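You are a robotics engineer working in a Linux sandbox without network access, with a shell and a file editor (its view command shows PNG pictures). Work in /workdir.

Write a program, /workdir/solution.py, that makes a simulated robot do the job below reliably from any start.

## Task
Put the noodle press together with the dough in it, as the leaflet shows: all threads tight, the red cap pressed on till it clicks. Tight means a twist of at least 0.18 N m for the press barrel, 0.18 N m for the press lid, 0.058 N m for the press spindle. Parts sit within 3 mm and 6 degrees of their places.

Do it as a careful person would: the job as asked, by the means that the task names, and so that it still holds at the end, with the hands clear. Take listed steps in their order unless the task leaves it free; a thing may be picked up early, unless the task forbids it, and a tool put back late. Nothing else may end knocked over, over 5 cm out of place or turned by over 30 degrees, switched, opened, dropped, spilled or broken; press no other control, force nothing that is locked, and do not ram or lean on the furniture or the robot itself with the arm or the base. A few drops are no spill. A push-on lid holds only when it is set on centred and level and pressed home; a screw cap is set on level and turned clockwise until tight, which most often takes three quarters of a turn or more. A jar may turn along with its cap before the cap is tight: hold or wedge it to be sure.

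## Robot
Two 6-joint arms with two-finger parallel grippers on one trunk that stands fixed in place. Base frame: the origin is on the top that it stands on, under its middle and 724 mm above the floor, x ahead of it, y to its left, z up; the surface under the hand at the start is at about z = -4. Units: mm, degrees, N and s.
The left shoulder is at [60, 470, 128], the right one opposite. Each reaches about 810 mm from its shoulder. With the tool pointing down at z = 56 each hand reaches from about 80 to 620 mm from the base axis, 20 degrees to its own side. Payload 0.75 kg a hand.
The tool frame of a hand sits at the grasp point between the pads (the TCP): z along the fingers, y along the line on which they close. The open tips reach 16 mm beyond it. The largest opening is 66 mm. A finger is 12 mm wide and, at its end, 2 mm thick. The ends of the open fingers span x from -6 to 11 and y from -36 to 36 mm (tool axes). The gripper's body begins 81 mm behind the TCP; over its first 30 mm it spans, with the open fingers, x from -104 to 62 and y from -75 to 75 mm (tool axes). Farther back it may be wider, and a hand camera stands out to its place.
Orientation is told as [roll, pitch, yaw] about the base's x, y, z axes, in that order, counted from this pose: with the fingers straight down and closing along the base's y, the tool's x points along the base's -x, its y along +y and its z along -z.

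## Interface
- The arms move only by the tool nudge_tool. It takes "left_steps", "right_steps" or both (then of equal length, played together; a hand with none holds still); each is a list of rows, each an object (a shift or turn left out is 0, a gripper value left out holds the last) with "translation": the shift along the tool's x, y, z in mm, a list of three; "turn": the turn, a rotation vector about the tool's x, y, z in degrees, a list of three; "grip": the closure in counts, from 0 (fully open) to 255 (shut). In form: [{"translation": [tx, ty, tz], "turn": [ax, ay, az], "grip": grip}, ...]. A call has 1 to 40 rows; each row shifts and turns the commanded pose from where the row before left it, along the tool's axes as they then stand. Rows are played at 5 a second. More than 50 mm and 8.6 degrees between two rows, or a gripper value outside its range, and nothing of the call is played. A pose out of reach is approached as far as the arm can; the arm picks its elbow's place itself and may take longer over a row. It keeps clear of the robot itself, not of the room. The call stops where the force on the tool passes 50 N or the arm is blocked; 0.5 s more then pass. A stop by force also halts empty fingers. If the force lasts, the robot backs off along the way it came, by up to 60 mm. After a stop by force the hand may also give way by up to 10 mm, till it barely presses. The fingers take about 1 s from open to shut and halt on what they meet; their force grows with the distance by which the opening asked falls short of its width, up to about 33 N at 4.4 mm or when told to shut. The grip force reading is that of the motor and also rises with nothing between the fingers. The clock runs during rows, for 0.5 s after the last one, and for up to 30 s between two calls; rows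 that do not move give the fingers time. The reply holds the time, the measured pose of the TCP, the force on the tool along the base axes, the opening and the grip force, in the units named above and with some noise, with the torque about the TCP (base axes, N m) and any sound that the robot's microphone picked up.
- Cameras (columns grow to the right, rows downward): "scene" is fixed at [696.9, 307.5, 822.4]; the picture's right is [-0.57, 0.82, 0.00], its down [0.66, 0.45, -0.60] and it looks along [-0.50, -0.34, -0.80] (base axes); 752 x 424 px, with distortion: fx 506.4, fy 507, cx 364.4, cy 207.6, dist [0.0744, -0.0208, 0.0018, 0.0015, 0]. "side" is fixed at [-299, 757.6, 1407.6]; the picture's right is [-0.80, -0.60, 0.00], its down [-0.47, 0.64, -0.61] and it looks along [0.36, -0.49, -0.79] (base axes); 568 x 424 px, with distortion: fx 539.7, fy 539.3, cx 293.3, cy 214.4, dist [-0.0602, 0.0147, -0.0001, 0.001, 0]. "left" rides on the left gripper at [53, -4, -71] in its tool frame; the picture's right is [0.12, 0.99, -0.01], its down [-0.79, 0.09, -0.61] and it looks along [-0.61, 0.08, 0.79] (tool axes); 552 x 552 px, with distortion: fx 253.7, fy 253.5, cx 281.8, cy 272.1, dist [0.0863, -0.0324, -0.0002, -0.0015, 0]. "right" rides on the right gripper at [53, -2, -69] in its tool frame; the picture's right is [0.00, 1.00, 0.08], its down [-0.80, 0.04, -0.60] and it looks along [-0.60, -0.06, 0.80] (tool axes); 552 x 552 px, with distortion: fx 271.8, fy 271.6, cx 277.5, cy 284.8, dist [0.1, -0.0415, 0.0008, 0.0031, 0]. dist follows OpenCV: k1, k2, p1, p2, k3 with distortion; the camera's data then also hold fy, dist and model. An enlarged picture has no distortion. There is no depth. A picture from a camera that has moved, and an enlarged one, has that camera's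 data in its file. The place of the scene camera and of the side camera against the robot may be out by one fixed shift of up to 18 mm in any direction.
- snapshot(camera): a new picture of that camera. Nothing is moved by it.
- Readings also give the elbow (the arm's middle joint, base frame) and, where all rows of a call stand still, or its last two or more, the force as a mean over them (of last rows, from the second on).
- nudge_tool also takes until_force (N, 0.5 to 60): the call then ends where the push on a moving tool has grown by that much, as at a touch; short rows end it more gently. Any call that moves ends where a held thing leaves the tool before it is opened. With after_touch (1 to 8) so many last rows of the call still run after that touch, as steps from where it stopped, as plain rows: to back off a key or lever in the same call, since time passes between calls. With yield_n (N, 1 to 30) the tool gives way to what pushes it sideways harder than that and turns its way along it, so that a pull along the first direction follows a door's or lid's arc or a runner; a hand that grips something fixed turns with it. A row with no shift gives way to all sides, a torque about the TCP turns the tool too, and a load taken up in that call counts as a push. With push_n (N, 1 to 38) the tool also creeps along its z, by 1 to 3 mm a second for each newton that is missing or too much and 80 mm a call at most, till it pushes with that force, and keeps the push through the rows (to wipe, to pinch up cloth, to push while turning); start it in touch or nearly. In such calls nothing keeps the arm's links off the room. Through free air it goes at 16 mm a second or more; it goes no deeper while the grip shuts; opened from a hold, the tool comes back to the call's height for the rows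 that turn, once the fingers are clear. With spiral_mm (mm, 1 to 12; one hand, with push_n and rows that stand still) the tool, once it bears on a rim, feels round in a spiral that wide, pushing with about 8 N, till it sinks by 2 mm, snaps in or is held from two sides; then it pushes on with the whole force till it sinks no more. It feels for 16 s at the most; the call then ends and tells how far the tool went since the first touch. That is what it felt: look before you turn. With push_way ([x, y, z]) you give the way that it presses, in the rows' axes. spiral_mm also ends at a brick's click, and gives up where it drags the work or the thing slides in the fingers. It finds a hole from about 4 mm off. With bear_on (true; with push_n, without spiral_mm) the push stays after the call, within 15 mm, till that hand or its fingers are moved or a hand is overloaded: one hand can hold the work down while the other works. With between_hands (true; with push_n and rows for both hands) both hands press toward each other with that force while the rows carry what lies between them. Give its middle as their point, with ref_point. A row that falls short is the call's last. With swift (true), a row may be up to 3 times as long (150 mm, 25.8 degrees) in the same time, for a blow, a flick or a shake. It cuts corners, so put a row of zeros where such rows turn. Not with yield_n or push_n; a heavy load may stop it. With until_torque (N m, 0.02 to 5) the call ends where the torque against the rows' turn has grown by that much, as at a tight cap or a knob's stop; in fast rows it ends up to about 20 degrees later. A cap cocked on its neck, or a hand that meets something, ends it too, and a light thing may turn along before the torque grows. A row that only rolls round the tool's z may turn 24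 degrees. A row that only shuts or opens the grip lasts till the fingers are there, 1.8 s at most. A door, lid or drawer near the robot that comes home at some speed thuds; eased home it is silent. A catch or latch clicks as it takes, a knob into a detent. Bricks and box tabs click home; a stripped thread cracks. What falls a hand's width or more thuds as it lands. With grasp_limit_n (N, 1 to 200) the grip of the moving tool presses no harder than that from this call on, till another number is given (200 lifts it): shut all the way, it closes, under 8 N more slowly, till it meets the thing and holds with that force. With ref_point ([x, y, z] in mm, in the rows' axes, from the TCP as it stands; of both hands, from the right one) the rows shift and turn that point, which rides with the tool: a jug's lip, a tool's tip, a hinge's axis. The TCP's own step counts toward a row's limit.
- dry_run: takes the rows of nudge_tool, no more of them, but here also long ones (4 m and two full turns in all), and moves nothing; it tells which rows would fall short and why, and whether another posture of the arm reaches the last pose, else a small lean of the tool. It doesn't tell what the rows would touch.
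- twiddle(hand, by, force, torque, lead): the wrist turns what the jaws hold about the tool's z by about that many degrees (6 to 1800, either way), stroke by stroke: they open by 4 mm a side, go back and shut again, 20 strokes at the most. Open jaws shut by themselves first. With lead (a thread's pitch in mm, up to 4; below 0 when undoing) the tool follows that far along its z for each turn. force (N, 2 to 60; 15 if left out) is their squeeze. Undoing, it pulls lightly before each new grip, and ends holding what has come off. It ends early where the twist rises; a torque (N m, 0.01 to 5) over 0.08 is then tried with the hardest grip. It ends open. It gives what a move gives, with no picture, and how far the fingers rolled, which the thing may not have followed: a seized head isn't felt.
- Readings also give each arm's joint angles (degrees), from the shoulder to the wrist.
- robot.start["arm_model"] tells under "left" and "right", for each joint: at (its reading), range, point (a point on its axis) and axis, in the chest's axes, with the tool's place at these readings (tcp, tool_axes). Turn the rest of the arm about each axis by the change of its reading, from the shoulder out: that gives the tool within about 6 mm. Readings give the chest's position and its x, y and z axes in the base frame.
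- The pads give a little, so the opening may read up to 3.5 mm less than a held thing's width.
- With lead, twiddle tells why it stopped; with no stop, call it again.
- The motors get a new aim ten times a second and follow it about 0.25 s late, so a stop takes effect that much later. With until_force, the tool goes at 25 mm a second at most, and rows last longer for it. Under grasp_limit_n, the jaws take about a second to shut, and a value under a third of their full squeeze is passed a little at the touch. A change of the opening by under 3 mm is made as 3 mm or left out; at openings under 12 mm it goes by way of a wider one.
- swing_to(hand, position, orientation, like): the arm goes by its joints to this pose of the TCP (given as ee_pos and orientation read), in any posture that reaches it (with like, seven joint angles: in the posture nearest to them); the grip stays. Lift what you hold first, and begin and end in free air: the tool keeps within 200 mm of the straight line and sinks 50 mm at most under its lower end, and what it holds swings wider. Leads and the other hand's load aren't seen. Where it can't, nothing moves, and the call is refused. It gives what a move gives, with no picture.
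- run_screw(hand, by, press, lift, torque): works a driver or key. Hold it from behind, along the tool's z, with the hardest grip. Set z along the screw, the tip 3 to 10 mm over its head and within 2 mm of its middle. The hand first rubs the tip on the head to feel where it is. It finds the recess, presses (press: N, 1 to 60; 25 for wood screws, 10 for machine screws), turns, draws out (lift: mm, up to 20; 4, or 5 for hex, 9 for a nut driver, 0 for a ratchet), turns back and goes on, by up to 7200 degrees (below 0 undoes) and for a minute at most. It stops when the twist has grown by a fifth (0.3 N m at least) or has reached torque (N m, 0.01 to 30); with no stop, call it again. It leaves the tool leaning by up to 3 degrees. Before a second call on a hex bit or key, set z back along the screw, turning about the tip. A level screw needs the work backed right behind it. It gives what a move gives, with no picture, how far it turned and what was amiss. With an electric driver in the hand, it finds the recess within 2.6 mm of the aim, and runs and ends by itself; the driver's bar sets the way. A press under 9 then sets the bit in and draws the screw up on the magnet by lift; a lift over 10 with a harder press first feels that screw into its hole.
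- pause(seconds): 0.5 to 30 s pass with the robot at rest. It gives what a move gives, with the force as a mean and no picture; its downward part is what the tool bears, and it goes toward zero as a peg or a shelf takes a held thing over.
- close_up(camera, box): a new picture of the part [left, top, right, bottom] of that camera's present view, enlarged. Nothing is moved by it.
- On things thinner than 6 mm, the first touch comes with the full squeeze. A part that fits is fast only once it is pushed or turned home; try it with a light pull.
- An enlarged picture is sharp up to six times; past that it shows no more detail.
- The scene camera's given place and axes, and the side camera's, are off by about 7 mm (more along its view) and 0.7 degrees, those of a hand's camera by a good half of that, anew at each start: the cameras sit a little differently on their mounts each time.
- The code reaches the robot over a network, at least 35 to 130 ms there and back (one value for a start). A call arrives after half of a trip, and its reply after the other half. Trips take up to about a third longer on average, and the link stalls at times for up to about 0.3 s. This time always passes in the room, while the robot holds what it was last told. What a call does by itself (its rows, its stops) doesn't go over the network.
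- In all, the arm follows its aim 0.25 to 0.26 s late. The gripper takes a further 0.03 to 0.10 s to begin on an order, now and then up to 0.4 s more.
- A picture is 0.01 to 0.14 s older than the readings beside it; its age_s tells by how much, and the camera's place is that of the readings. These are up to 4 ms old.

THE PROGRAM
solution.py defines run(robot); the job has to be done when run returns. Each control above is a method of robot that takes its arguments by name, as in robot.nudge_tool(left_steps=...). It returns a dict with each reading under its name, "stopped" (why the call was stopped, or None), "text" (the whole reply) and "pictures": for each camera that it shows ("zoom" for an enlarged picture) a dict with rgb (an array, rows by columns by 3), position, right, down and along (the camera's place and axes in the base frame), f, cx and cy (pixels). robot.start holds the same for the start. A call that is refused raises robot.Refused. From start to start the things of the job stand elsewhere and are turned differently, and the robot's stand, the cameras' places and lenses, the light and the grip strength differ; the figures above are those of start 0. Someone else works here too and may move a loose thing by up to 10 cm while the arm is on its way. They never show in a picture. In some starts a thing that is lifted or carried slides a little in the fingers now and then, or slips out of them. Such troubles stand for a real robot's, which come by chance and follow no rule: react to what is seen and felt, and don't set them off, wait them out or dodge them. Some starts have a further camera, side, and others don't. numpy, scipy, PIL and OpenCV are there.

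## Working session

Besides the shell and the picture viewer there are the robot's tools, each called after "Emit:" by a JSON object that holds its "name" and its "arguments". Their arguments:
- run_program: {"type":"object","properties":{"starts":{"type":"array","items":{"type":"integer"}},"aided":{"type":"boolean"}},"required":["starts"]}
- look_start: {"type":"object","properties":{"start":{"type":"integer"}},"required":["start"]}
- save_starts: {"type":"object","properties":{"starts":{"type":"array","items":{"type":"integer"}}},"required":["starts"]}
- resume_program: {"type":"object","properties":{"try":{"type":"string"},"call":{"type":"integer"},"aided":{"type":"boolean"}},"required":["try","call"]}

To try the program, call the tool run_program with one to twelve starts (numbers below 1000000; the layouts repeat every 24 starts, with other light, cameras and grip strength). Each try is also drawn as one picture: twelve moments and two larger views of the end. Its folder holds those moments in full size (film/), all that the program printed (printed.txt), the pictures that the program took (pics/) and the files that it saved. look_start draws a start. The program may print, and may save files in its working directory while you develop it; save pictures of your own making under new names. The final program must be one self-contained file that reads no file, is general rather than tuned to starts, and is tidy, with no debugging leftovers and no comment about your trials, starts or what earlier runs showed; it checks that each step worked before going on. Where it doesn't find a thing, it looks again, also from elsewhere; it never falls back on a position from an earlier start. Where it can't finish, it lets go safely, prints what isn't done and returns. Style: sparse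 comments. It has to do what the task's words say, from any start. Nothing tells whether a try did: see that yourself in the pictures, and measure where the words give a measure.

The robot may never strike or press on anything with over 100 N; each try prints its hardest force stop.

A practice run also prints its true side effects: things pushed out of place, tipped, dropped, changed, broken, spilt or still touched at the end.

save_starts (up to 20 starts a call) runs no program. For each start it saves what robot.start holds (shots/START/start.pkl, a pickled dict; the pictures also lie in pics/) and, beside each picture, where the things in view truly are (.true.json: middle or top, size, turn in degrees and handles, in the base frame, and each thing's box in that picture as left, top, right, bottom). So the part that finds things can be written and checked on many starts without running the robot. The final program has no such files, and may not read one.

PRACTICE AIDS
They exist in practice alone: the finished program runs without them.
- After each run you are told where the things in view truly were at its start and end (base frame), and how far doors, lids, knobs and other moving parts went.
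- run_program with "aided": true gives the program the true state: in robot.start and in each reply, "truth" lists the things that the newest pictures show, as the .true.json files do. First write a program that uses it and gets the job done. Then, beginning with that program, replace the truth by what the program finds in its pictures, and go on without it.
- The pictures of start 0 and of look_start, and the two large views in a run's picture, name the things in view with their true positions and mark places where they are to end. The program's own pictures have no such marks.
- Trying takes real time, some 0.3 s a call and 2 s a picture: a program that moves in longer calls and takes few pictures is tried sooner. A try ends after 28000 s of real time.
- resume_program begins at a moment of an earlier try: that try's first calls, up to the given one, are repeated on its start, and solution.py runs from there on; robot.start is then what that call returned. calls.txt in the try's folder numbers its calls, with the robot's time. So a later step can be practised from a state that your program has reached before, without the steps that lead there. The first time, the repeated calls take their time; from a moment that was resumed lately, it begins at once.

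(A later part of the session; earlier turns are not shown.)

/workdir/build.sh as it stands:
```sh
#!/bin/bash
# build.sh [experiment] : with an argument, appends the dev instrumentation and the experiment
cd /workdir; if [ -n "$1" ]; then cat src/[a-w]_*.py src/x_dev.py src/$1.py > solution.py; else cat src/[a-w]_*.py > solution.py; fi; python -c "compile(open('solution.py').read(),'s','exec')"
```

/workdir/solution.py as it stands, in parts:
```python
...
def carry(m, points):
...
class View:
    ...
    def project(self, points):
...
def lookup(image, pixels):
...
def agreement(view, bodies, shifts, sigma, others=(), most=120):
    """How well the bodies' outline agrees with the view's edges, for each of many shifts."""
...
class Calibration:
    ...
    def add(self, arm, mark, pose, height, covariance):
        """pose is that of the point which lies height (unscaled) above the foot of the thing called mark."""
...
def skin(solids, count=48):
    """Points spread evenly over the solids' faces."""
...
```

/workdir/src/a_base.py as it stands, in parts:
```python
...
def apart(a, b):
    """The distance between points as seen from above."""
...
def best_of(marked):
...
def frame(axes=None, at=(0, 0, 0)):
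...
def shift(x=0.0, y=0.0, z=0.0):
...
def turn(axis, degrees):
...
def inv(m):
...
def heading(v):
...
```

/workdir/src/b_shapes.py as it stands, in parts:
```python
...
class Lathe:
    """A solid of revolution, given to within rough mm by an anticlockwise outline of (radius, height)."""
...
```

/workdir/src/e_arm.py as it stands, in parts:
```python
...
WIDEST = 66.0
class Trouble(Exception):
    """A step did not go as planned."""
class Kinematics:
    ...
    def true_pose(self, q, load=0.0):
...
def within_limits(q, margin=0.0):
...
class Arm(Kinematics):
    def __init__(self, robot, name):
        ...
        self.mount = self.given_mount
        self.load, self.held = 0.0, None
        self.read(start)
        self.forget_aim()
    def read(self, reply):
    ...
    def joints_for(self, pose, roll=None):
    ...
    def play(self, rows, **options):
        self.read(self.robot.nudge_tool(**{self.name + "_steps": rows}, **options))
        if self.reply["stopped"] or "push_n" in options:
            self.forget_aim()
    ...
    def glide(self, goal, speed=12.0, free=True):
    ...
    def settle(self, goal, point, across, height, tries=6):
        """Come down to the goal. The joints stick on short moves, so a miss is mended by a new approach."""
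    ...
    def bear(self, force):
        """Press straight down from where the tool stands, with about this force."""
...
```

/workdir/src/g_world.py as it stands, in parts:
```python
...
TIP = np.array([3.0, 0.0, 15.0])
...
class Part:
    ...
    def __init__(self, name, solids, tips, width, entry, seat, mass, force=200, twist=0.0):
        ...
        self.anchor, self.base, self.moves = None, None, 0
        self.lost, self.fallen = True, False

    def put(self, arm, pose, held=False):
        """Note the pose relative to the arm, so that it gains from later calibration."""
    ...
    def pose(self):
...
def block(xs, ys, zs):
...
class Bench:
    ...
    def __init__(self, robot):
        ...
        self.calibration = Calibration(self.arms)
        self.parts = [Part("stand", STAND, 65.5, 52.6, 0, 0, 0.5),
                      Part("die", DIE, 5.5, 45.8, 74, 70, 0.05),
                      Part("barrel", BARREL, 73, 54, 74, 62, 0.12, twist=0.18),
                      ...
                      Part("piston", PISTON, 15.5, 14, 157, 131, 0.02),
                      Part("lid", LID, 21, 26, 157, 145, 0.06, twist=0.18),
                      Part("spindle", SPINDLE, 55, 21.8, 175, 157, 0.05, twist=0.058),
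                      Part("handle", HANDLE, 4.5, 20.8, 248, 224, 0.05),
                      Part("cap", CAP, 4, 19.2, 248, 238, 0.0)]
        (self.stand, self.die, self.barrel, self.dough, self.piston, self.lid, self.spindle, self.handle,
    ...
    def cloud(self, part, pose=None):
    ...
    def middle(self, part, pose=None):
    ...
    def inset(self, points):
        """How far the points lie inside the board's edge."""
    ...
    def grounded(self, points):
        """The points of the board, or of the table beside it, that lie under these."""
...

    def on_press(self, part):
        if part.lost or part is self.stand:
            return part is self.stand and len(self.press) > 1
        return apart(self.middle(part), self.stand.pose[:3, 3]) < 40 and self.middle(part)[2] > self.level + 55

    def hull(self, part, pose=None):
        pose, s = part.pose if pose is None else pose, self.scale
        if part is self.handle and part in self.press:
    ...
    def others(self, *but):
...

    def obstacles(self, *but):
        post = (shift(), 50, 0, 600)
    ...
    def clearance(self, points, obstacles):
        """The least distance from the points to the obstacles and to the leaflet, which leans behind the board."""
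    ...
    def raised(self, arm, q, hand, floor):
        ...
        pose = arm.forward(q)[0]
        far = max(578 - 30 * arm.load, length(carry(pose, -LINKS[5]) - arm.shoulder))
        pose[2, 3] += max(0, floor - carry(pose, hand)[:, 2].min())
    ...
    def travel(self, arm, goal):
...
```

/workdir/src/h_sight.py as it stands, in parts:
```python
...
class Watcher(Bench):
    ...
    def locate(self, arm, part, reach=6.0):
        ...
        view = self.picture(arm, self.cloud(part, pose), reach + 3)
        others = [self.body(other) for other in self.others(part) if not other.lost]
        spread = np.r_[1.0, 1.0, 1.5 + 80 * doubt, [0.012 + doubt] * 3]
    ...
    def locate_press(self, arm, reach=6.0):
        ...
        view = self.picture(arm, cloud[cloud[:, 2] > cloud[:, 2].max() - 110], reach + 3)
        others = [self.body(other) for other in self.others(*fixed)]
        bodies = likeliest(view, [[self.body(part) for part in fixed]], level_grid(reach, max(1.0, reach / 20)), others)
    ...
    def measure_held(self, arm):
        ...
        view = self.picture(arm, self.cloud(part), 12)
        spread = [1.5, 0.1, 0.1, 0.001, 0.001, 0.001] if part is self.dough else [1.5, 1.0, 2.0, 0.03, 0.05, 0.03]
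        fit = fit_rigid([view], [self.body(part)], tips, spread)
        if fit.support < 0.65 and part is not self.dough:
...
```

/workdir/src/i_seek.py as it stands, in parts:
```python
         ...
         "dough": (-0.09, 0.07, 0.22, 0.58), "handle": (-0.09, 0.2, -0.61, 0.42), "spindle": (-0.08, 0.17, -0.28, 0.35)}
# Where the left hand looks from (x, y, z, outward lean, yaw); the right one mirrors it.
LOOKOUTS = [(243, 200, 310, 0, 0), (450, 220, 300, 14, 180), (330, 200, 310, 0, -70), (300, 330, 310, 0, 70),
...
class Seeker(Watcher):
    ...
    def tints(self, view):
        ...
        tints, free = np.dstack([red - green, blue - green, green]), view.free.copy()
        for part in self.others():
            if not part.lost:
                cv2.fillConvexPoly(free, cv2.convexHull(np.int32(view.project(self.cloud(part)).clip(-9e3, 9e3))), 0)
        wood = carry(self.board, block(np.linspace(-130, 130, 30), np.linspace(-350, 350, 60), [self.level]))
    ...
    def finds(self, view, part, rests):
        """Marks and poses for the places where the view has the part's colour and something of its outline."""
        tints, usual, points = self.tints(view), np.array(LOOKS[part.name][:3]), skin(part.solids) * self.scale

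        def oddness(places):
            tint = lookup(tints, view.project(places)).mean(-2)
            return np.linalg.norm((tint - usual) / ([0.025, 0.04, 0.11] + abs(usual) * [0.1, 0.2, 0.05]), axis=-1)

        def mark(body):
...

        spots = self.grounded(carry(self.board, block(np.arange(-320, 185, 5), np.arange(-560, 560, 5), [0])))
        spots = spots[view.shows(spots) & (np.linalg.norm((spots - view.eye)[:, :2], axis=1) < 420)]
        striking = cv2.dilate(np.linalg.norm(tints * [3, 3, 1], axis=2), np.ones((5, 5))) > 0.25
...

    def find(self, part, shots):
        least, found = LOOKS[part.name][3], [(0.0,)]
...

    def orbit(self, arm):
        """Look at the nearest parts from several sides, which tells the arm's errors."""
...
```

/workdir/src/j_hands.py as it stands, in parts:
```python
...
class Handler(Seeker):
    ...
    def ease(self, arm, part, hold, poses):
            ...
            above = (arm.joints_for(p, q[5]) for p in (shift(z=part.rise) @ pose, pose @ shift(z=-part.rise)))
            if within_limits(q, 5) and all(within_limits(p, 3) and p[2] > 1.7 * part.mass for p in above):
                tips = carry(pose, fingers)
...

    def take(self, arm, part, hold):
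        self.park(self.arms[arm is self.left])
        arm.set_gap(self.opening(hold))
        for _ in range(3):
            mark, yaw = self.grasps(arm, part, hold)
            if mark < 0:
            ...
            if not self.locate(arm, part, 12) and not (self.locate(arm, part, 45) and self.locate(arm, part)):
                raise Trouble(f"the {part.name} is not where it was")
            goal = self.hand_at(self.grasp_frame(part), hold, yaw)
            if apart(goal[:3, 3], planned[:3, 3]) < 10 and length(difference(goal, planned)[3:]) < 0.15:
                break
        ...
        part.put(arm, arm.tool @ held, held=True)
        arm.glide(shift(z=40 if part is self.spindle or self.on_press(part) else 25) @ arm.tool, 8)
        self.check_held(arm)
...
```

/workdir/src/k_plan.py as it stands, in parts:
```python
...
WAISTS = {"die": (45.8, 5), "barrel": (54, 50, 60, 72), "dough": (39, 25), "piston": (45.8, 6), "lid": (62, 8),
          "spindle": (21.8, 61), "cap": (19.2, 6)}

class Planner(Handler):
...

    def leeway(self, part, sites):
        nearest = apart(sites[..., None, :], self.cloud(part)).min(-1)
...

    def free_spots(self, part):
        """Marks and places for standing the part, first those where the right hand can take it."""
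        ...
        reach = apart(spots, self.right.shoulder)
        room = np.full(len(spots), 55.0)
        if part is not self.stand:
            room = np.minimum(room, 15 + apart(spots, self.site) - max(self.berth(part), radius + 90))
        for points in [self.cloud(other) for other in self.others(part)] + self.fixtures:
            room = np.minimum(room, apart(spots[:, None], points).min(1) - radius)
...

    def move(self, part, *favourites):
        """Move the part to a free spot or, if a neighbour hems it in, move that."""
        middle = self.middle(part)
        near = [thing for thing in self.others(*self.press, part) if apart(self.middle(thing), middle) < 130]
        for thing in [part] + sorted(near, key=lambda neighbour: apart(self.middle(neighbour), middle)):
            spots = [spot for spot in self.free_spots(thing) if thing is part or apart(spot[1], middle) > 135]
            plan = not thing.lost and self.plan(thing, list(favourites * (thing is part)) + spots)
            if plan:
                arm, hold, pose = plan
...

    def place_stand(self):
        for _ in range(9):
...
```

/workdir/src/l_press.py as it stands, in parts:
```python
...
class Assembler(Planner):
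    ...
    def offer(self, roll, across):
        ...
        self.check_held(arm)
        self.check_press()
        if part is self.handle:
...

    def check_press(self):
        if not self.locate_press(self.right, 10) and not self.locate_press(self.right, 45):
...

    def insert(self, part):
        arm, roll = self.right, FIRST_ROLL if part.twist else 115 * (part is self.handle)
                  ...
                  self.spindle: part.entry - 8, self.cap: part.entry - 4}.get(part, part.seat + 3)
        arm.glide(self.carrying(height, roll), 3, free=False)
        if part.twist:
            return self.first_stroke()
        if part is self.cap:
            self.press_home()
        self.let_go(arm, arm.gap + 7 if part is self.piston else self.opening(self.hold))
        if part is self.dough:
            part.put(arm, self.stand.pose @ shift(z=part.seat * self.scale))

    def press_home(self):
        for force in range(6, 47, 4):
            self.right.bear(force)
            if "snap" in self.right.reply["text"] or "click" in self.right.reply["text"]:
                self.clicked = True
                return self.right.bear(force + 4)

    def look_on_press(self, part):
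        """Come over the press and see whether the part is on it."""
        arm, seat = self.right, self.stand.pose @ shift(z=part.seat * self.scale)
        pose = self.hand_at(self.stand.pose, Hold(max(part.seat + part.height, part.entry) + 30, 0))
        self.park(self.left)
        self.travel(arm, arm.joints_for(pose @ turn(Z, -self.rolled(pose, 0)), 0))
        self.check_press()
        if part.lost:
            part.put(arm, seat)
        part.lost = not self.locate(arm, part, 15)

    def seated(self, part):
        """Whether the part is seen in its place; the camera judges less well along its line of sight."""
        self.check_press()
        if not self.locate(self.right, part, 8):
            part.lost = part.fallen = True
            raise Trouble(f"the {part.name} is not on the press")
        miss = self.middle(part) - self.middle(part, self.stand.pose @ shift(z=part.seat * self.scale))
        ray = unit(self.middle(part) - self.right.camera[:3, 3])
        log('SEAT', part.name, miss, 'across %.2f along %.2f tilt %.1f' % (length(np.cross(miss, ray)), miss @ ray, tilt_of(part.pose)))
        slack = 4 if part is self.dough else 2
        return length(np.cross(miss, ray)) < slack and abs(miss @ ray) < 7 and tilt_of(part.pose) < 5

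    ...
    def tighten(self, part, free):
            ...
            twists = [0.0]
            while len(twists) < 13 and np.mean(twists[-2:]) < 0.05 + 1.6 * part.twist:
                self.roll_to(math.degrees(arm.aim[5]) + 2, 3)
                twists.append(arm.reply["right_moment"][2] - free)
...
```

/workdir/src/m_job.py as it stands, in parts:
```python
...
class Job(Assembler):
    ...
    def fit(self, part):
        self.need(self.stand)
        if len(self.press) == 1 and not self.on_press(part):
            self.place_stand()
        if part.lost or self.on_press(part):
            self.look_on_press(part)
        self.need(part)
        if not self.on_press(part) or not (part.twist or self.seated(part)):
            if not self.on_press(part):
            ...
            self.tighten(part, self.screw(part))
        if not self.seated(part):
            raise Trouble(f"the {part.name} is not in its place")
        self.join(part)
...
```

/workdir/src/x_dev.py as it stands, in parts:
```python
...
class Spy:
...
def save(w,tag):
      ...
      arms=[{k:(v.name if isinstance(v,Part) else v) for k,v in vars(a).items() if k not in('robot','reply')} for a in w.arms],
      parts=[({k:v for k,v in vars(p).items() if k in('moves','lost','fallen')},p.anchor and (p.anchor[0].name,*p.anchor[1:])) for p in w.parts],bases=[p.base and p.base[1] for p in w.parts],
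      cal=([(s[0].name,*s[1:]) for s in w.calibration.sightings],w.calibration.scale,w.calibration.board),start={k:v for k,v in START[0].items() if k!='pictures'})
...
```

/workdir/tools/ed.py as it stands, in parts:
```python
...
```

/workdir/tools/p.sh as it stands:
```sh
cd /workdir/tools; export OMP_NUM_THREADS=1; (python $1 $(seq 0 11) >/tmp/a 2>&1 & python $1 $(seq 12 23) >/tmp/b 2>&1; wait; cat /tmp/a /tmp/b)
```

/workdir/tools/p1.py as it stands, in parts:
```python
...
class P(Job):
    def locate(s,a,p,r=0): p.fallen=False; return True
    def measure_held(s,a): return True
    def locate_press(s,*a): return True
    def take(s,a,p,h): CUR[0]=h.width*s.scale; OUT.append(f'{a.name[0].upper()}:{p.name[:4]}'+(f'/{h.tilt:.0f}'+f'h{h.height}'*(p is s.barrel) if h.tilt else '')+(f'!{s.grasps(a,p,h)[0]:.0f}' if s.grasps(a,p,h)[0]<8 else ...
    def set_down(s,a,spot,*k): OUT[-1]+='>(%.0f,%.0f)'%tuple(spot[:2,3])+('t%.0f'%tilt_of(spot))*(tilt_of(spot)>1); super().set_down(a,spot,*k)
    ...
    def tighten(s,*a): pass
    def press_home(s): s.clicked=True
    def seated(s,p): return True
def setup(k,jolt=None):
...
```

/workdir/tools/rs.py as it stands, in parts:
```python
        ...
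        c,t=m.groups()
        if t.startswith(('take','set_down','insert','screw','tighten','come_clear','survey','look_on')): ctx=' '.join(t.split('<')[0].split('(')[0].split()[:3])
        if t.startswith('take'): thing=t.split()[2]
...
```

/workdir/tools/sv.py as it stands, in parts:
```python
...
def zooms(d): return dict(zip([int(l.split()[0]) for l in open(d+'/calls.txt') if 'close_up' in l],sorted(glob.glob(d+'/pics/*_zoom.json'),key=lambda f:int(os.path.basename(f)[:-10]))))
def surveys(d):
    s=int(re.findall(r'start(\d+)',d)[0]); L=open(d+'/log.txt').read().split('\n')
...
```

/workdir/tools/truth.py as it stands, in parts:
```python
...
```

```bash
cd /workdir && cat > /tmp/e.py <<'E'
import sys; sys.path.insert(0,'/workdir/tools')
from ed import *
between('c_parts','CAP = ','BOARD','''CAP = [Lathe([(0, 0), (10.05, 0), (10.05, 10.8), (6.7, 15.05), (3.6, 16.25), (0, 16.45)], smooth=(3, 4), rough=0.2)]
''')
sub('g_world','52.6, 0, 0, 0.5)','52.6, 0, 0, 0.25)')
sub('g_world','DIE, 5.5,','DIE, 4.5,'); sub('g_world','LID, 21,','LID, 20,'); sub('g_world','HANDLE, 4.5,','HANDLE, 3.5,'); sub('g_world','CAP, 4, 19.2','CAP, 4, 20')
sub('k_plan','"cap": (19.2, 6)','"cap": (20, 6)')
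sub('g_world','max(578 - 30 * arm.load,','max(576,')
sub('j_hands','within_limits(q, 5) and all(within_limits(p, 3) and p[2] > 1.7 * part.mass for p in above)','within_limits(q, 13 if part is self.stand else 5) and all(within_limits(p, 3) for p in above)')
# grasp / take
sub('j_hands','    def take(self, arm, part, hold):','    def grasp(self, arm, part, hold):')
sub('j_hands','''                raise Trouble(f"the {part.name} is not where it was")''','''                part.miss()
                raise Trouble(f"the {part.name} is not where it was")''')
sub('j_hands','''        arm.glide(shift(z=40 if''','''
    def take(self, arm, part, hold):
        self.grasp(arm, part, hold)
        arm.glide(shift(z=40 if''')
sub('g_world','''        self.lost, self.fallen = True, False
''','''        self.lost, self.fallen, self.misses = True, False, []

    def miss(self):
        """Note that the part is not where it was thought to be."""
        self.lost = self.fallen = True
        self.misses.append(self.pose[:3, 3])
''')
# planner
between('k_plan','    def leeway(','    def free_spots','''    def beside_track(self, points, sites):
        """How far the points stay from the stand's rim as it slides to each of the sites."""
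        start = self.stand.pose[:2, 3]
        points, way = points[:, :2] - start, sites[..., None, :2] - start
        share = np.clip((points * way).sum(-1) / np.maximum((way ** 2).sum(-1), 1), 0, 1)
        return np.where(share > 0, apart(points, share[..., None] * way) - self.stand.radius * self.scale, math.inf)

    def leeway(self, part, sites):
        points = self.cloud(part)
        nearest = np.minimum(apart(sites[..., None, :], points) - self.stand.radius * self.scale,
                             self.beside_track(points, sites)).min(-1)
        return np.minimum(apart(sites, self.middle(part)) - self.berth(part), nearest - 14)

    def choose_site(self):
        sites = self.spots(76 * self.scale, 330, 456)
        marks = -0.2 * sites[:, 1] - 0.3 * np.maximum(apart(sites, self.right.shoulder) - 430, 0)
        for points in self.fixtures:
            marks += 30 * np.minimum(self.beside_track(points, sites).min(-1) - 5, 0)
        for part in self.others(*self.press):
            leeway = self.leeway(part, sites)
            marks += np.minimum(leeway, 20) / 2 - (leeway < 6) * (500 if part in (self.spindle, self.handle) else 100)
        self.site = sites[np.argmax(marks)]

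''')
sub('k_plan','''        room = np.full(len(spots), 55.0)
        if part is not self.stand:
            room = np.minimum(room, 15 + apart(spots, self.site) - max(self.berth(part), radius + 90))
''','''        room = np.minimum(15 + apart(spots, self.site) - max(self.berth(part), radius + 90),
                          self.beside_track(spots, self.site) - radius).clip(max=55)
''')
sub('k_plan','def move(self, part, *favourites):','def move(self, part):')
sub('k_plan','list(favourites * (thing is part)) + spots','spots')
between('k_plan','    def place_stand',None,'''    def track(self, arm, hand):
        """The poses of a hand that draws the stand to its site without rolling the wrist."""
        start = self.stand.pose[:3, 3]
        return [shift(*spot) @ turn(Z, heading(spot - arm.shoulder) - heading(start - arm.shoulder)) @ shift(*-start)
                @ hand for spot in np.linspace(start, [*self.site[:2], start[2]], 12)]

    def slide_stand(self):
        """The stand is too heavy to carry, so it is drawn over the board, as far as one hand can take it."""
        options = []
        for arm, (worth, hold, _) in itertools.product(self.arms, self.handlings(self.stand)):
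            hand = self.hand_at(self.grasp_frame(self.stand), hold, self.grasps(arm, self.stand, hold)[1])
            ease = np.minimum.accumulate(self.ease(arm, self.stand, hold, self.track(arm, hand)))
            steps = int((ease > 1).sum())
            options.append((30 * steps + worth + ease[steps - 1], arm, hold, steps))
        _, arm, hold, steps = best_of(options)
        if steps < 3:
            return self.move(self.stand)
        self.grasp(arm, self.stand, hold)
        arm.follow([arm.joints_for(pose) for pose in self.track(arm, arm.tool)[:steps]], 7, free=False)
        self.let_go(arm, WIDEST)
        self.check_press(arm)

    def place_stand(self):
        """Stand the barrel up before it can roll, clear the way, and bring the stand to its site."""
        for _ in range(12):
            self.choose_site()
            fixed = min(self.leeway(part, self.middle(self.stand)) for part in (self.spindle, self.handle))
            if 300 < apart(self.middle(self.stand), self.right.shoulder) < 468 and (
                    fixed > -5 or apart(self.middle(self.stand), self.site) < 20):
                self.site = self.stand.pose[:3, 3]
            crowding = [part for part in self.others(*self.press, self.spindle, self.handle)
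                        if self.leeway(part, self.site) < 0]
            if lying(self.barrel.pose) and not self.barrel.lost:
                self.move(self.barrel)
            elif crowding:
                self.move(crowding[0])
            elif apart(self.stand.pose[:3, 3], self.site) > 1:
                self.slide_stand()
            else:
                return
        raise Trouble("there is no room to build the press")
''')
sub('k_plan','plan = not thing.lost and','plan = thing is not self.stand and not thing.lost and')
between('l_press','    def check_press','    def insert','')
sub('l_press','self.check_press()','self.check_press(self.right)',0)
sub('h_sight','    def measure_held','''    def check_press(self, arm):
        if not self.locate_press(arm, 10) and not self.locate_press(arm, 45):
            self.stand.lost = True
            raise Trouble("the press is not where it was")

    def measure_held''')
sub('h_sight','''        spread = [1.5, 0.1, 0.1, 0.001, 0.001, 0.001] if part is self.dough else [1.5, 1.0, 2.0, 0.03, 0.05, 0.03]
''','''        spread = {self.dough: [1.5, 0.1, 0.1, 0.001, 0.001, 0.001],
                  self.cap: [1.5, 0.5, 1.5, 0.004, 0.008, 0.004]}.get(part, [1.5, 1.0, 2.0, 0.03, 0.05, 0.03])
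''')
# cap
sub('e_arm','''        self.load, self.held = 0.0, None
''','''        self.load, self.held, self.clicked = 0.0, None, False
''')
sub('e_arm','''        if self.reply["stopped"] or "push_n" in options:''','''        self.clicked |= "snap" in self.reply["text"] or "click" in self.reply["text"]
        if self.reply["stopped"]:''')
between('l_press','        arm.glide(self.carrying(height, roll), 3, free=False)','    def look_on_press','''        arm.glide(self.carrying(height, roll), 3, free=False)
        if part.twist:
            return self.first_stroke()
        if part is self.dough and self.offset(part)[0] > 0.5:
            arm.glide(self.carrying(height + 9, roll), 6, free=False)
            arm.settle(self.carrying(height, roll), (inv(arm.tool) @ part.pose)[:3, 3], 0.5, 2)
        if part is self.cap:
            arm.clicked = False
            self.press_home(30)
        self.let_go(arm, arm.gap + 7 if part is self.piston else self.opening(self.hold))
        if part in (self.dough, self.cap):
            part.put(arm, self.stand.pose @ shift(z=part.seat * self.scale))

    def press_home(self, most):
        for force in range(6, most + 1, 4):
            self.right.bear(force)
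            if self.right.clicked:
                return self.right.bear(force + 3)

    def push_cap(self):
        """Press on the cap's dome with both fingertips, which cannot slide off as a grip can."""
        arm = self.right
        goal = self.hand_at(self.stand.pose, Hold(self.cap.seat + self.cap.height, 0, aside=3.7))
        goal = goal @ turn(Z, -self.rolled(goal, math.degrees(arm.q[5])))
        arm.glide(shift(z=18) @ goal)
        arm.set_gap(6)
        arm.settle(shift(z=5) @ goal, TIP, 0.8, 2)
        arm.glide(shift(z=-2) @ goal, 3, free=False)
        self.press_home(58)
        arm.bear(0)
        arm.glide(shift(z=25) @ goal, 8)
        arm.set_gap(36)
        if not arm.clicked:
            raise Trouble("the cap did not click")

''')
sub('m_job','''        if not self.seated(part):
            raise''','''        if part is self.cap and not self.right.clicked and self.seated(part, 4):
            self.push_cap()
        if not self.seated(part):
            raise''')
sub('m_job','(part.twist or self.seated(part))','(part.twist or self.seated(part, 4 if part is self.cap else 2))')
sub('l_press','def seated(self, part):','def seated(self, part, slack=2):')
sub('l_press','''        slack = 4 if part is self.dough else 2
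''','''        slack += 2.5 * (part is self.dough)
''')
sub('l_press','''len(twists) < 13 and''','''len(twists) < 20 and''')
sub('l_press','''math.degrees(arm.aim[5]) + 2, 3)''','''math.degrees(arm.aim[5]) + 1.2, 3)''')
sub('x_dev',"'take','set_down'","'take','slide_stand','push_cap','set_down'")
sub('x_dev',"('moves','lost','fallen')","('moves','lost','fallen','misses')")
s=open('/workdir/tools/p1.py').read()
s=s.replace("def take(s,a,p,h)","def grasp(s,a,p,h)").replace("super().take(a,p,h)","super().grasp(a,p,h)").replace("def press_home(s): s.clicked=True","def press_home(s,m): s.right.clicked=True\n    def slide_stand(s): super().slide_stand(); OUT[-1]+='>>(%.0f,%.0f)'%tuple(s.stand.pose[:2,3])").replace("def seated(s,p)","def seated(s,p,k=0)")
open('/workdir/tools/p1.py','w').write(s)
s=open('/workdir/tools/rs.py').read()
open('/workdir/tools/rs.py','w').write(s.replace("'look_on'","'look_on','slide','push_cap'"))
E
python /tmp/e.py && ./build.sh xx && bash tools/p.sh p1.py
```

```text
0 L:barr/-62h50>(235,40) R:die>(423,-357) R:stan>>(283,-76) L:doug>(223,70) L:pist>(253,72) L:lid>(264,53) d452 -37 sta79 dou41 pis39 10
1 L:barr/-62h50>(259,-100) R:doug>(258,-200) R:stan/-20>>(407,-187) L:die>(236,49) L:pist>(236,49) d448 sta74 4
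2 L:barr/-81h72>(447,263) R:stan>>(267,-97) L:die>(257,53) L:barr>(267,33) L:doug/-20>(257,53) L:pist>(257,53) L:cap>(217,63) R:cap!8 d427 -40 sta71 dou43 9
3 L:barr/-54h72!4>(210,-193) R:stan/-20>>(238,-62) L:die>(215,87) L:doug>(346,10) L:pist>(346,10) d445 -37 sta75 die38 dou43 7
4 L:barr/45h72>(414,-77) R:cap>(340,-343) L:stan/-20>>(253,-88) L:die>(241,63) L:doug>(231,63) L:pist>(241,63) d428 -41 sta65 dou43 21
5 L:barr/-62h50>(376,152) R:die>(378,-339) R:lid>(445,-141) L:stan/-20>>(277,-85) L:barr>(241,36) L:doug>(282,45) L:pist>(263,65) R:cap/-20>(368,-338) d442 -38 sta63 dou43 pis39 15
6 L:barr/-71h60>(229,16) R:stan>>(378,-157) L:doug>(251,-23) L:pist>(252,-33) R:lid!5 L:cap>(241,-24) d447 sta59 6
7 L:barr/-63h50!8>(211,-215) R:cap>(443,-341) R:stan>>(248,-84) L:die>(246,66) L:doug>(246,66) L:pist>(226,65) d429 -37 sta47 dou40 10
8 L:barr/-71h60>(213,35) R:stan>>(363,-137) L:die/-20>(345,12) L:doug>(276,-12) L:pist>(205,15) d450 sta66 6
9 L:barr/-71h60>(247,10) R:stan>>(327,-125) L:die>(368,-2) L:doug>(238,-1) L:pist>(238,-1) d436 sta52 6
10 L:barr/93h50>(435,293)t93 L:barr/-62h50>(394,-130) R:die>(300,-324) R:cap>(168,-204) L:stan/-45>>(259,-60) L:doug>(187,65) L:pist>(208,84) d456 -37 sta68 pis39 7
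11 L:barr/-54h72>(409,-139) R:lid>(329,-139) L:stan>>(228,-56) L:die>(358,18) L:doug>(346,-0) L:pist>(368,17) L:cap/20>(421,-40) d446 -37 sta47 die40 pis39 22
12 L:barr/93h50>(413,218)t93 L:barr/-62h50>(247,-190) R:cap/-20>(354,-386) R:stan>>(242,-60) L:die>(197,89) L:pist>(329,33) d449 -37 sta68 die38 pis39 17
13 L:barr/-71h72>(428,230) R:stan/-20>>(279,-106) L:die>(294,45) L:barr>(284,35) L:doug>(294,45) L:pist>(294,45) d425 -37 sta59 dou40 pis43 10
14 L:barr/54h50!3>(233,-56) R:lid>(428,-370) R:stan/-20>>(362,-129) L:doug>(244,-27) L:pist>(234,-26) d456 sta69 4
15 L:barr/-93h50>(361,298)t93 L:barr/-62h50>(201,32) R:die>(207,-158) R:lid>(209,-58) R:stan/-20>>(348,-121) L:doug>(281,21) L:pist>(281,21) d453 sta78 7
16 L:barr/93h50>(303,269)t93 L:barr/-54h50>(406,-148) R:die>(384,-361) R:cap/-20>(242,-223) L:stan/-20>>(258,-61) d455 -37 sta74 dou40 9
17 L:barr/-68h60>(240,-170) R:stan/-20>>(390,-157) L:die>(268,-19) L:doug>(278,-29) L:lid>(237,0) d455 -39 sta61 5
18 L:barr/-54h60>(382,-134) R:cap>(385,-325) R:stan>>(266,-88) L:die>(227,58) L:doug>(227,58) L:pist>(227,58) d434 sta56 23
19 L:barr/-81h72>(266,-180) R:doug>(253,-110) R:stan/-20>>(396,-163) L:die>(248,-10) L:pist>(269,-39) d455 sta77 5
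20 L:barr/-71h60>(329,-142) R:stan>>(194,-81) L:doug>(329,-2) L:pist>(330,-12) L:cap>(369,1) d411 sta50 8
21 L:barr/-71h72>(434,236) R:cap>(312,-343) R:stan>>(225,-71) L:die>(223,81) L:barr>(335,6) L:doug>(365,3) L:pist>(347,25) d432 -37 sta57 die38 dou41 pis40 12
22 L:barr/-62h50>(402,306) R:stan/-20>>(313,-118) L:die>(327,14) L:barr>(354,38) R:barr/-20h74.0>(424,-367) L:doug>(327,14) d433 sta71 29
23 L:barr/105h50>(451,118)t90 L:barr/-59h50>(255,-30) R:stan>>(422,-193) L:die/-20>(365,-22) L:doug>(275,-40) L:pist>(265,-40) d456 sta61 6
```

```bash
cd /workdir && grep -c 'slide_stand\|push_cap' solution.py && cat > tools/sv2.py <<'E'
"""tints of every part at its true place, by tilt"""
from sv import *
R=collections.defaultdict(list)
for d in sorted(glob.glob('/workdir/runs/02[45]_*')):
    seen=set()
    for c,first,w,shots,T in surveys(d):
        for x in w.parts: x.lost=True
        tints=[w.tints(v) for *_,v in shots]
        for p in w.parts:
            t=T[p.name]; key=(p.name,*np.round(np.array(t['centre'])/15),len(shots))
            if key in seen or not 0<t['centre'][2]<62: continue
            seen.add(key)
            for (a,q,v),tt in zip(shots,tints):
                f=tfit(w,v,p,t)
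                if f is None or f.support<.5 or apart(v.eye,t['centre'])>330: continue
                R[p.name,round(t['tilt']/45)*45].append([*lookup(tt,v.project(carry(f.pose,skin(p.solids)*w.scale))).mean(0),f.support,agreement(v,f.bodies,np.zeros((1,3)),1.)[0]])
for k,x in R.items(): print(k,len(x),np.mean(x,0),np.std(x,0))
E
cd tools && time OMP_NUM_THREADS=1 python sv2.py
```

```text
5
('stand', 0) 45 [-0.13  0.25 -0.06  0.72  0.72] [0.03 0.06 0.12 0.06 0.05]
('die', 0) 34 [ 0.04 -0.41 -0.09  0.82  0.85] [0.03 0.11 0.1  0.04 0.04]
('barrel', 90) 27 [-0.09  0.2  -0.06  0.76  0.58] [0.03 0.06 0.09 0.08 0.07]
('dough', 0) 40 [-0.11  0.08  0.23  0.91  0.81] [0.03 0.05 0.13 0.06 0.11]
('piston', 0) 27 [-0.15  0.26  0.24  0.73  0.77] [0.04 0.07 0.09 0.04 0.05]
('lid', 0) 40 [-0.08  0.07 -0.13  0.71  0.76] [0.03 0.06 0.13 0.05 0.06]
('spindle', 0) 43 [-0.09  0.2  -0.24  0.65  0.36] [0.03 0.05 0.07 0.05 0.07]
('handle', 0) 55 [-0.1   0.21 -0.5   0.76  0.56] [0.03 0.05 0.09 0.05 0.05]
('cap', 0) 36 [ 0.61  0.08 -0.72  0.79  0.78] [0.09 0.15 0.1  0.07 0.07]
('barrel', 0) 15 [-0.05  0.11 -0.3   0.7   0.75] [0.02 0.04 0.09 0.05 0.03]
('dough', 90) 6 [-0.11  0.04  0.13  0.94  0.79] [0.03 0.04 0.1  0.03 0.08]
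real	0m39.188s
user	0m38.111s
sys	0m0.412s
```

```bash
cd /workdir && cat > /tmp/e.py <<'E'
import sys; sys.path.insert(0,'/workdir/tools')
from ed import *
between('i_seek','LOOKS = ','# Where the left','''LOOKS = {"cap": (0.61, 0.05, -0.7, 0.35), "die": (0.03, -0.42, -0.04, 0.5), "stand": (-0.13, 0.25, -0.05, 0.4),
         "piston": (-0.15, 0.29, 0.3, 0.5), "lid": (-0.08, 0.08, -0.12, 0.48), "dough": (-0.1, 0.07, 0.2, 0.6),
         "barrel": (-0.11, 0.23, -0.02, 0.47), "handle": (-0.09, 0.2, -0.56, 0.42),
         "spindle": (-0.08, 0.18, -0.26, 0.35)}
STEEL_MIRRORING_WOOD = (-0.055, 0.12, -0.3)
''')
sub('i_seek','''        tints, usual, points = self.tints(view), np.array(LOOKS[part.name][:3]), skin(part.solids) * self.scale
''','''        tints, points = self.tints(view), skin(part.solids) * self.scale
        usual = np.array(STEEL_MIRRORING_WOOD if part is self.barrel and not lying(rests[0]) else LOOKS[part.name][:3])
''')
sub('i_seek','''            return np.linalg.norm((tint - usual) / ([0.025, 0.04, 0.11] + abs(usual) * [0.1, 0.2, 0.05]), axis=-1)
''','''            spread = ([0.025, 0.04, 0.11] + abs(usual) * [0.1, 0.2, 0.05]) * ([1.2, 1.2, 2] if part.fallen else 1)
            return np.linalg.norm((tint - usual) / spread, axis=-1)
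''')
sub('i_seek','''        spots = self.grounded(carry(self.board, block(np.arange(-320, 185, 5), np.arange(-560, 560, 5), [0])))
''','''        spots = block(np.arange(-320, 300 if part.fallen else 185, 5), np.arange(-560, 560, 5), [0])
        spots = self.grounded(carry(self.board, spots[(spots[:, 0] < 175) | (abs(spots[:, 1]) > 230)]))
''')
between('i_seek','    def find(self','    def survey','''    def unlikeliness(self, part, pose):
        """What speaks against a find: a drawing on the leaflet, another part's place, or a place tried in vain."""
        middle = self.middle(part, pose)
        taken = any(apart(middle, self.middle(other)) < 25 for other in self.others(part) if not other.lost)
        return (0.3 * taken + 0.3 * (self.clearance(middle[None], self.obstacles(*self.parts)) < 0)
                + 0.06 * (self.inset(middle) < -15) + 0.1 * sum(apart(pose[:3, 3], at) < 25 for at in part.misses))

    def find(self, part, shots):
        least, found = LOOKS[part.name][3], [(0.0,)]
        for tilt in sorted(TILTS[part.name], key=lambda each: abs(each - tilt_of(part.pose)) if part.anchor else 0):
            if part.fallen or best_of(found)[0] < least + 0.1:
                found += [(mark - self.unlikeliness(part, pose), pose, arm, q) for arm, q, view in shots
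                          for mark, pose in self.finds(view, part, self.rests(part, tilt))]
        if best_of(found)[0] > least:
            _, pose, arm, q = best_of(found)
            part.anchor, part.lost, part.moves = (arm, q, 0.0, inv(arm.true_pose(q)) @ pose), False, part.moves + 1

''')
between('j_hands','        for _ in range(3):','            mark, yaw','        for attempt in range(4):\n')
sub('j_hands','''            if apart(goal[:3, 3], planned[:3, 3]) < 10 and''','''            if mark < 13 and not attempt:
                for other in self.neighbours(part, 95):
                    self.locate(arm, other, 18)
            elif apart(goal[:3, 3], planned[:3, 3]) < 10 and''')
sub('g_world','''    def obstacles(''','''    def neighbours(self, part, within):
        """The loose parts near this one, the nearest first."""
        gaps = {other: apart(self.middle(other), self.middle(part)) for other in self.others(part, *self.press)}
        return sorted((other for other in gaps if gaps[other] < within and not other.lost), key=gaps.get)

    def obstacles(''')
between('k_plan','        middle = self.middle(part)\n        near','            if plan:','''        for thing in [part] * (part is not self.stand) + self.neighbours(part, 130):
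            plan = self.plan(thing, [(worth, spot) for worth, spot in self.free_spots(thing)
                                     if thing is part or apart(spot, self.middle(part)) > 135])
''')
E
python /tmp/e.py && ./build.sh xx && cat > tools/sv3.py <<'E'
"""finder on recorded surveys: true mark / best false mark"""
from sv import *
for d in sys.argv[1:]:
    d='/workdir/runs/'+d.replace('_','_start'); seen=set()
    for c,first,w,shots,T in surveys(d):
        key=str([np.round(np.array(T[p.name]['centre'])/20) for p in w.parts])
        if not first or key in seen: continue
        seen.add(key); out=[]; t0=time.time()
        for p in w.parts:
            t=T[p.name]; p.lost=True; p.fallen=bool(os.environ.get('FALL'))
            if t['centre'][2]>65: p.put(w.left,shift(*t['centre'])@shift(z=-p.height/2)); p.lost=False
        for n in LOOKS:
            p=getattr(w,n); t=T[n]
            if not p.lost: continue
            Fs=[]; f0=w.finds; w.finds=lambda *a:[Fs.append((x[0]-w.unlikeliness(p,x[1]),x[1])) or x for x in f0(*a)]
            w.find(p,shots); del w.finds
            ok=lambda x:apart(w.middle(p,x),t['centre'])<35 and abs(tilt_of(x)-t['tilt'])<25
            m=[max([x[0] for x in Fs if ok(x[1])==k] or [0]) for k in (1,0)]
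            out.append(f'{n[:3]} {100*m[0]:.0f}/{100*m[1]:.0f}'+(' LOST' if p.lost else '' if ok(p.pose) else f' WRONG{(w.middle(p)-t["centre"]).round()[:2]}t{tilt_of(p.pose):.0f}'))
        print(d[-2:],c,*out,round(time.time()-t0),flush=True)
E
cd tools; export OMP_NUM_THREADS=1; (python sv3.py 025_67 025_68 025_69 025_70 >/tmp/a 2>&1 & python sv3.py 025_71 025_72 025_73 025_74 > /tmp/b 2>&1; wait; cat /tmp/a /tmp/b)
```

```text
67 61 cap 78/0 die 68/28 sta 65/9 pis 67/34 lid 75/43 dou 85/42 bar 61/29 han 61/17 spi 45/29 24
67 105 cap 76/0 die 71/33 sta 63/10 pis 70/20 lid 75/40 dou 88/68 bar 72/52 han 61/19 spi 44/30 30
68 128 cap 0/18 LOST die 73/22 sta 62/6 pis 76/11 lid 64/29 dou 84/26 bar 67/44 han 70/14 spi 52/28 21
68 196 cap 0/19 LOST sta 33/6 LOST pis 76/27 lid 64/51 dou 85/45 bar 69/29 han 69/17 spi 50/32 14
69 61 cap 78/0 die 82/21 sta 49/11 pis 68/19 lid 73/18 dou 74/38 bar 62/22 han 64/6 spi 48/29 17
69 141 cap 68/0 die 81/30 sta 67/13 pis 68/22 lid 71/32 dou 77/32 bar 72/54 han 64/7 spi 47/30 22
69 172 cap 66/0 die 82/24 sta 68/3 pis 67/34 lid 71/31 dou 79/33 bar 71/23 han 63/6 spi 46/25 14
70 67 cap 75/0 die 86/41 sta 50/10 pis 77/31 lid 66/19 dou 87/34 bar 64/16 han 57/13 spi 56/30 18
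70 130 cap 74/0 die 84/40 sta 70/9 pis 77/30 lid 69/45 dou 88/29 bar 73/57 han 60/21 spi 55/29 21
71 137 cap 75/6 die 83/15 sta 71/-2 pis 71/-14 lid 0/65 WRONG[-119.  317.]t179 dou 86/48 bar 70/40 han 61/16 spi 51/30 28
71 239 cap 76/6 die 84/16 sta 73/12 pis 71/-17 lid 0/65 WRONG[-120.  317.]t179 dou 87/48 bar 71/29 han 60/18 spi 56/27 16
71 322 cap 74/7 sta 40/13 LOST pis 71/14 lid 0/63 WRONG[-119.  317.]t179 dou 86/50 bar 72/21 han 61/19 spi 50/31 15
72 61 cap 77/0 die 81/9 sta 67/8 pis 79/34 lid 74/12 dou 80/37 bar 66/26 han 60/8 spi 51/24 19
72 300 cap 74/0 sta 17/7 LOST lid 75/21 han 61/15 spi 51/32 11
73 61 cap 65/0 die 87/35 sta 52/12 pis 77/32 lid 70/21 dou 91/29 bar 65/28 han 55/22 spi 46/25 17
73 495 cap 64/0 sta 25/-2 LOST han 61/16 7
73 524 cap 65/0 sta 24/-4 LOST han 58/13 7
74 61 cap 71/0 die 74/6 sta 65/12 pis 76/29 lid 77/25 dou 88/41 bar 59/27 han 61/16 spi 57/31 17
74 86 cap 70/0 die 75/3 sta 65/12 pis 75/29 lid 77/16 dou 89/33 bar 9/26 LOST han 61/19 spi 57/29 21
```

```bash
cd /workdir && cat > /tmp/e.py <<'E'
import sys; sys.path.insert(0,'/workdir/tools')
from ed import *
between('i_seek','    def find(self','    def orbit','''    def find(self, part, shots):
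        """Look for the part resting as it last did or, if it may have fallen, in any way it can."""
        tilts = sorted(TILTS[part.name], key=lambda tilt: abs(tilt - tilt_of(part.pose)) if part.anchor else 0)
        found = [(mark - self.unlikeliness(part, pose), pose, arm, q) for tilt in (tilts if part.fallen else tilts[:1])
                 for arm, q, view in shots for mark, pose in self.finds(view, part, self.rests(part, tilt))]
        if found and best_of(found)[0] > LOOKS[part.name][3]:
            _, pose, arm, q = best_of(found)
            part.anchor, part.lost, part.moves = (arm, q, 0.0, inv(arm.true_pose(q)) @ pose), False, part.moves + 1

    def survey(self, with_board=False):
        """Find all loose parts anew, looking from more places for as long as one is missing."""
        loose, all_shots = [getattr(self, name) for name in LOOKS], []
        loose = [part for part in loose if part not in (self.left.held, self.right.held, *self.press[1:])
                 and not self.on_press(part)]
        for part in loose:
            part.lost = True
        for places in (LOOKOUTS[:2], LOOKOUTS[2:3], LOOKOUTS[3:]):
            if any(part.lost for part in loose):
                shots = [shot for arm in self.arms for place in places for shot in self.look_out(arm, *place)]
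                if with_board and not all_shots:
                    self.find_board([view for *_, view in shots])
                all_shots += shots
                for part in sorted(loose, key=lambda each: each.fallen):
                    if part.lost:
                        self.find(part, shots)
        for part in loose:
            if part.lost and not part.fallen:
                part.fallen = True
                self.find(part, all_shots)

''')
between('g_world','    def on_press(','    def hull(','''    def on_press(self, part):
        if part.lost or part is self.stand:
            return not part.lost and len(self.press) > 1
        middle = self.middle(part)
        return bool(self.stand.anchor) and apart(middle, self.stand.pose[:3, 3]) < 40 and middle[2] > self.level + 55

''')
sub('g_world','''    def neighbours(''','''    def known(self, *but):
        return [part for part in self.others(*but) if not (self.stand if part in self.press else part).lost]

    def neighbours(''')
sub('g_world','for other in self.others(part, *self.press)}','for other in self.known(part, *self.press)}')
sub('g_world',' < within and not other.lost)',' < within)')
sub('i_seek','for other in self.others(part) if not other.lost)','for other in self.known(part))')
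sub('h_sight','for other in self.others(part) if not other.lost]','for other in self.known(part)]')
sub('h_sight','for other in self.others(*fixed)]','for other in self.known(*fixed)]')
sub('i_seek','''        for part in self.others():
            if not part.lost:
                cv2.fill''','''        for part in self.known():
            cv2.fill''')
sub('h_sight','''        if not self.locate_press(arm, 10) and not self.locate_press(arm, 45):
            self.stand.lost = True
''','''        self.stand.lost = not self.locate_press(arm, 10) and not self.locate_press(arm, 45)
        if self.stand.lost:
''')
sub('m_job','''        self.need(self.stand)
        if len(self.press) == 1 and not self.on_press(part):
''','''        if len(self.press) == 1 and not self.on_press(part):
            self.need(self.stand)
''')
sub('m_job','if part.lost or self.on_press(part):','if part.lost or self.stand.lost or self.on_press(part):')
sub('l_press','''        part.lost = not self.locate(arm, part, 15)
''','''        if part.lost or self.on_press(part):
            part.lost = not self.locate(arm, part, 15)
''')
E
python /tmp/e.py
cat > src/x12.py <<'E'
def run(robot):
    START[0]=robot.start; w=Job(Spy(robot)); w.persist(w.prepare); w.choose_site()
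    def up():
        while lying(w.barrel.pose): w.move(w.barrel)
    w.persist(up); p=w.dough; a=w.right; h=w.usual_hold(p)
    def drop(v):
        w.bring(p); w.take(a,p,h)
        spot=[s for _,s in w.free_spots(p) if apart(s,a.shoulder)<470][0]; SP.append(spot); spot=SP[0]
        pose=w.placing(a,p,h,spot,0)[1]; goal=shift(z=45)@w.hand_at(pose,h)
        w.travel(a,a.joints_for(shift(z=12)@goal,0)); a.glide(goal,6); w.check_held(a); before=p.pose; held=inv(a.tool)@before
        p.put(a,shift(z=w.level-before[2,3])@before); a.held,a.load=None,0.
        if v==0: a.bear(0)
        if v==3: a.set_gap(0,1)
        if v<2: a.set_gap(w.opening(h))
        else: a.set_gap(a.gap+7,3 if v==2 else 1); log('T',a.reply['t']); a.set_gap(w.opening(h))
        tool=a.tool; at=(tool@held)[:3,3]; p.put(a,frame(at=[*at[:2],w.level]))
        if not w.locate(a,p,12): p.miss(); raise Trouble('fell')
        log('DROP',v,((p.pose[:3,3]-at)*[1,1,0]@tool[:3,:3])[:2],'arm moved %.2f'%apart(at,before[:3,3]))
    SP=[]
    for k in range(20): w.persist(drop,k%4)
E
./build.sh x12
```

```text
(no output)
```

Emit:
{"name": "run_program", "arguments": {"starts": [73,67], "aided": true}}

```text
start 73: the program ran to its end; ended at 870 s after 487 calls; force stops 0; side effects: none; picture: runs/026_start73/film.png
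truly, at the start (base frame, mm): noodle press stand middle [402.0, -17.0, 38.0], turned -30.0 degrees; brass noodle die middle [271.0, 133.0, 8.0], turned 33.0 degrees; noodle dough middle [326.0, -157.0, 27.0], turned 34.0 degrees; white piston middle [240.0, 238.0, 16.0], turned 157.0 degrees; black cross handle middle [328.0, -301.0, 17.0], turned -85.0 degrees; press barrel middle [401.0, 197.0, 31.0], turned 72.0 degrees; press lid middle [500.0, -319.0, 18.0], turned 106.0 degrees; press spindle middle [443.0, -331.0, 46.0], turned -158.0 degrees; red end cap middle [287.0, -26.0, 11.0], turned 147.0 degrees; beech board middle [346.0, -62.0, 8.0], turned -85.0 degrees; noodle press leaflet middle [633.0, -38.0, 125.0], turned -83.0 degrees
truly, at the end (base frame, mm): noodle press stand middle [402.0, -17.0, 38.0], turned -30.0 degrees; brass noodle die middle [271.0, 133.0, 8.0], turned 33.0 degrees; noodle dough middle [255.0, -199.0, 27.0], turned -154.0 degrees; white piston middle [240.0, 238.0, 16.0], turned 157.0 degrees; black cross handle middle [328.0, -301.0, 17.0], turned -85.0 degrees; press barrel middle [259.0, -98.0, 48.0], turned 137.0 degrees; press lid middle [500.0, -319.0, 18.0], turned 106.0 degrees; press spindle middle [443.0, -331.0, 46.0], turned -158.0 degrees; red end cap middle [287.0, -26.0, 11.0], turned 147.0 degrees; beech board middle [346.0, -62.0, 8.0], turned -85.0 degrees; napkin middle [630.0, 422.0, 13.0], its own corners [[597.0, 302.0, 1.0], [627.0, 384.0, -8.0], [656.0, 515.0, -8.0], [581.0, 393.0, 18.0]], 17% lying open; noodle press leaflet middle [633.0, -38.0, 125.0], turned -83.0 degrees
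Setback: the fingers did not close on the dough
Setback: the fingers did not close on the dough
Setback: the fingers did not close on the dough
Setback: the dough is not where it was

start 67: the program ran to its end; ended at 1085 s after 599 calls; force stops 0; side effects: none; picture: runs/026_start67/film.png
truly, at the start (base frame, mm): noodle press stand middle [311.0, 29.0, 39.0], turned 101.0 degrees; brass noodle die middle [190.0, 168.0, 8.0], turned 107.0 degrees; noodle dough middle [362.0, -83.0, 27.0], turned 61.0 degrees; white piston middle [256.0, 298.0, 16.0], turned 21.0 degrees; black cross handle middle [314.0, -287.0, 18.0], turned -78.0 degrees; press barrel middle [450.0, 301.0, 31.0], turned -76.0 degrees; press lid middle [502.0, -327.0, 18.0], turned -91.0 degrees; press spindle middle [444.0, -308.0, 47.0], turned -99.0 degrees; red end cap middle [207.0, -152.0, 11.0], turned 0.0 degrees; beech board middle [349.0, -35.0, 8.0], turned -87.0 degrees; noodle press leaflet middle [613.0, -36.0, 125.0], turned -87.0 degrees
truly, at the end (base frame, mm): noodle press stand middle [311.0, 29.0, 39.0], turned 101.0 degrees; brass noodle die middle [190.0, 168.0, 8.0], turned 107.0 degrees; noodle dough middle [374.0, -362.0, 27.0], turned 20.0 degrees; white piston middle [256.0, 298.0, 16.0], turned 21.0 degrees; black cross handle middle [314.0, -287.0, 18.0], turned -78.0 degrees; press barrel middle [249.0, -195.0, 49.0], turned 139.0 degrees; press lid middle [502.0, -327.0, 18.0], turned -91.0 degrees; press spindle middle [444.0, -308.0, 47.0], turned -99.0 degrees; red end cap middle [207.0, -152.0, 11.0], turned 0.0 degrees; beech board middle [349.0, -35.0, 8.0], turned -87.0 degrees; napkin middle [629.0, 429.0, 13.0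], its own corners [[592.0, 311.0, 2.0], [625.0, 392.0, -7.0], [659.0, 521.0, -7.0], [579.0, 402.0, 18.0]], 17% lying open; noodle press leaflet middle [613.0, -36.0, 125.0], turned -87.0 degrees
Setback: the fingers did not close on the dough
Setback: the fingers did not close on the dough
Setback: the fingers did not close on the dough
Setback: the fingers did not close on the dough
Setback: the fingers did not close on the dough
Setback: the fingers did not close on the dough
```

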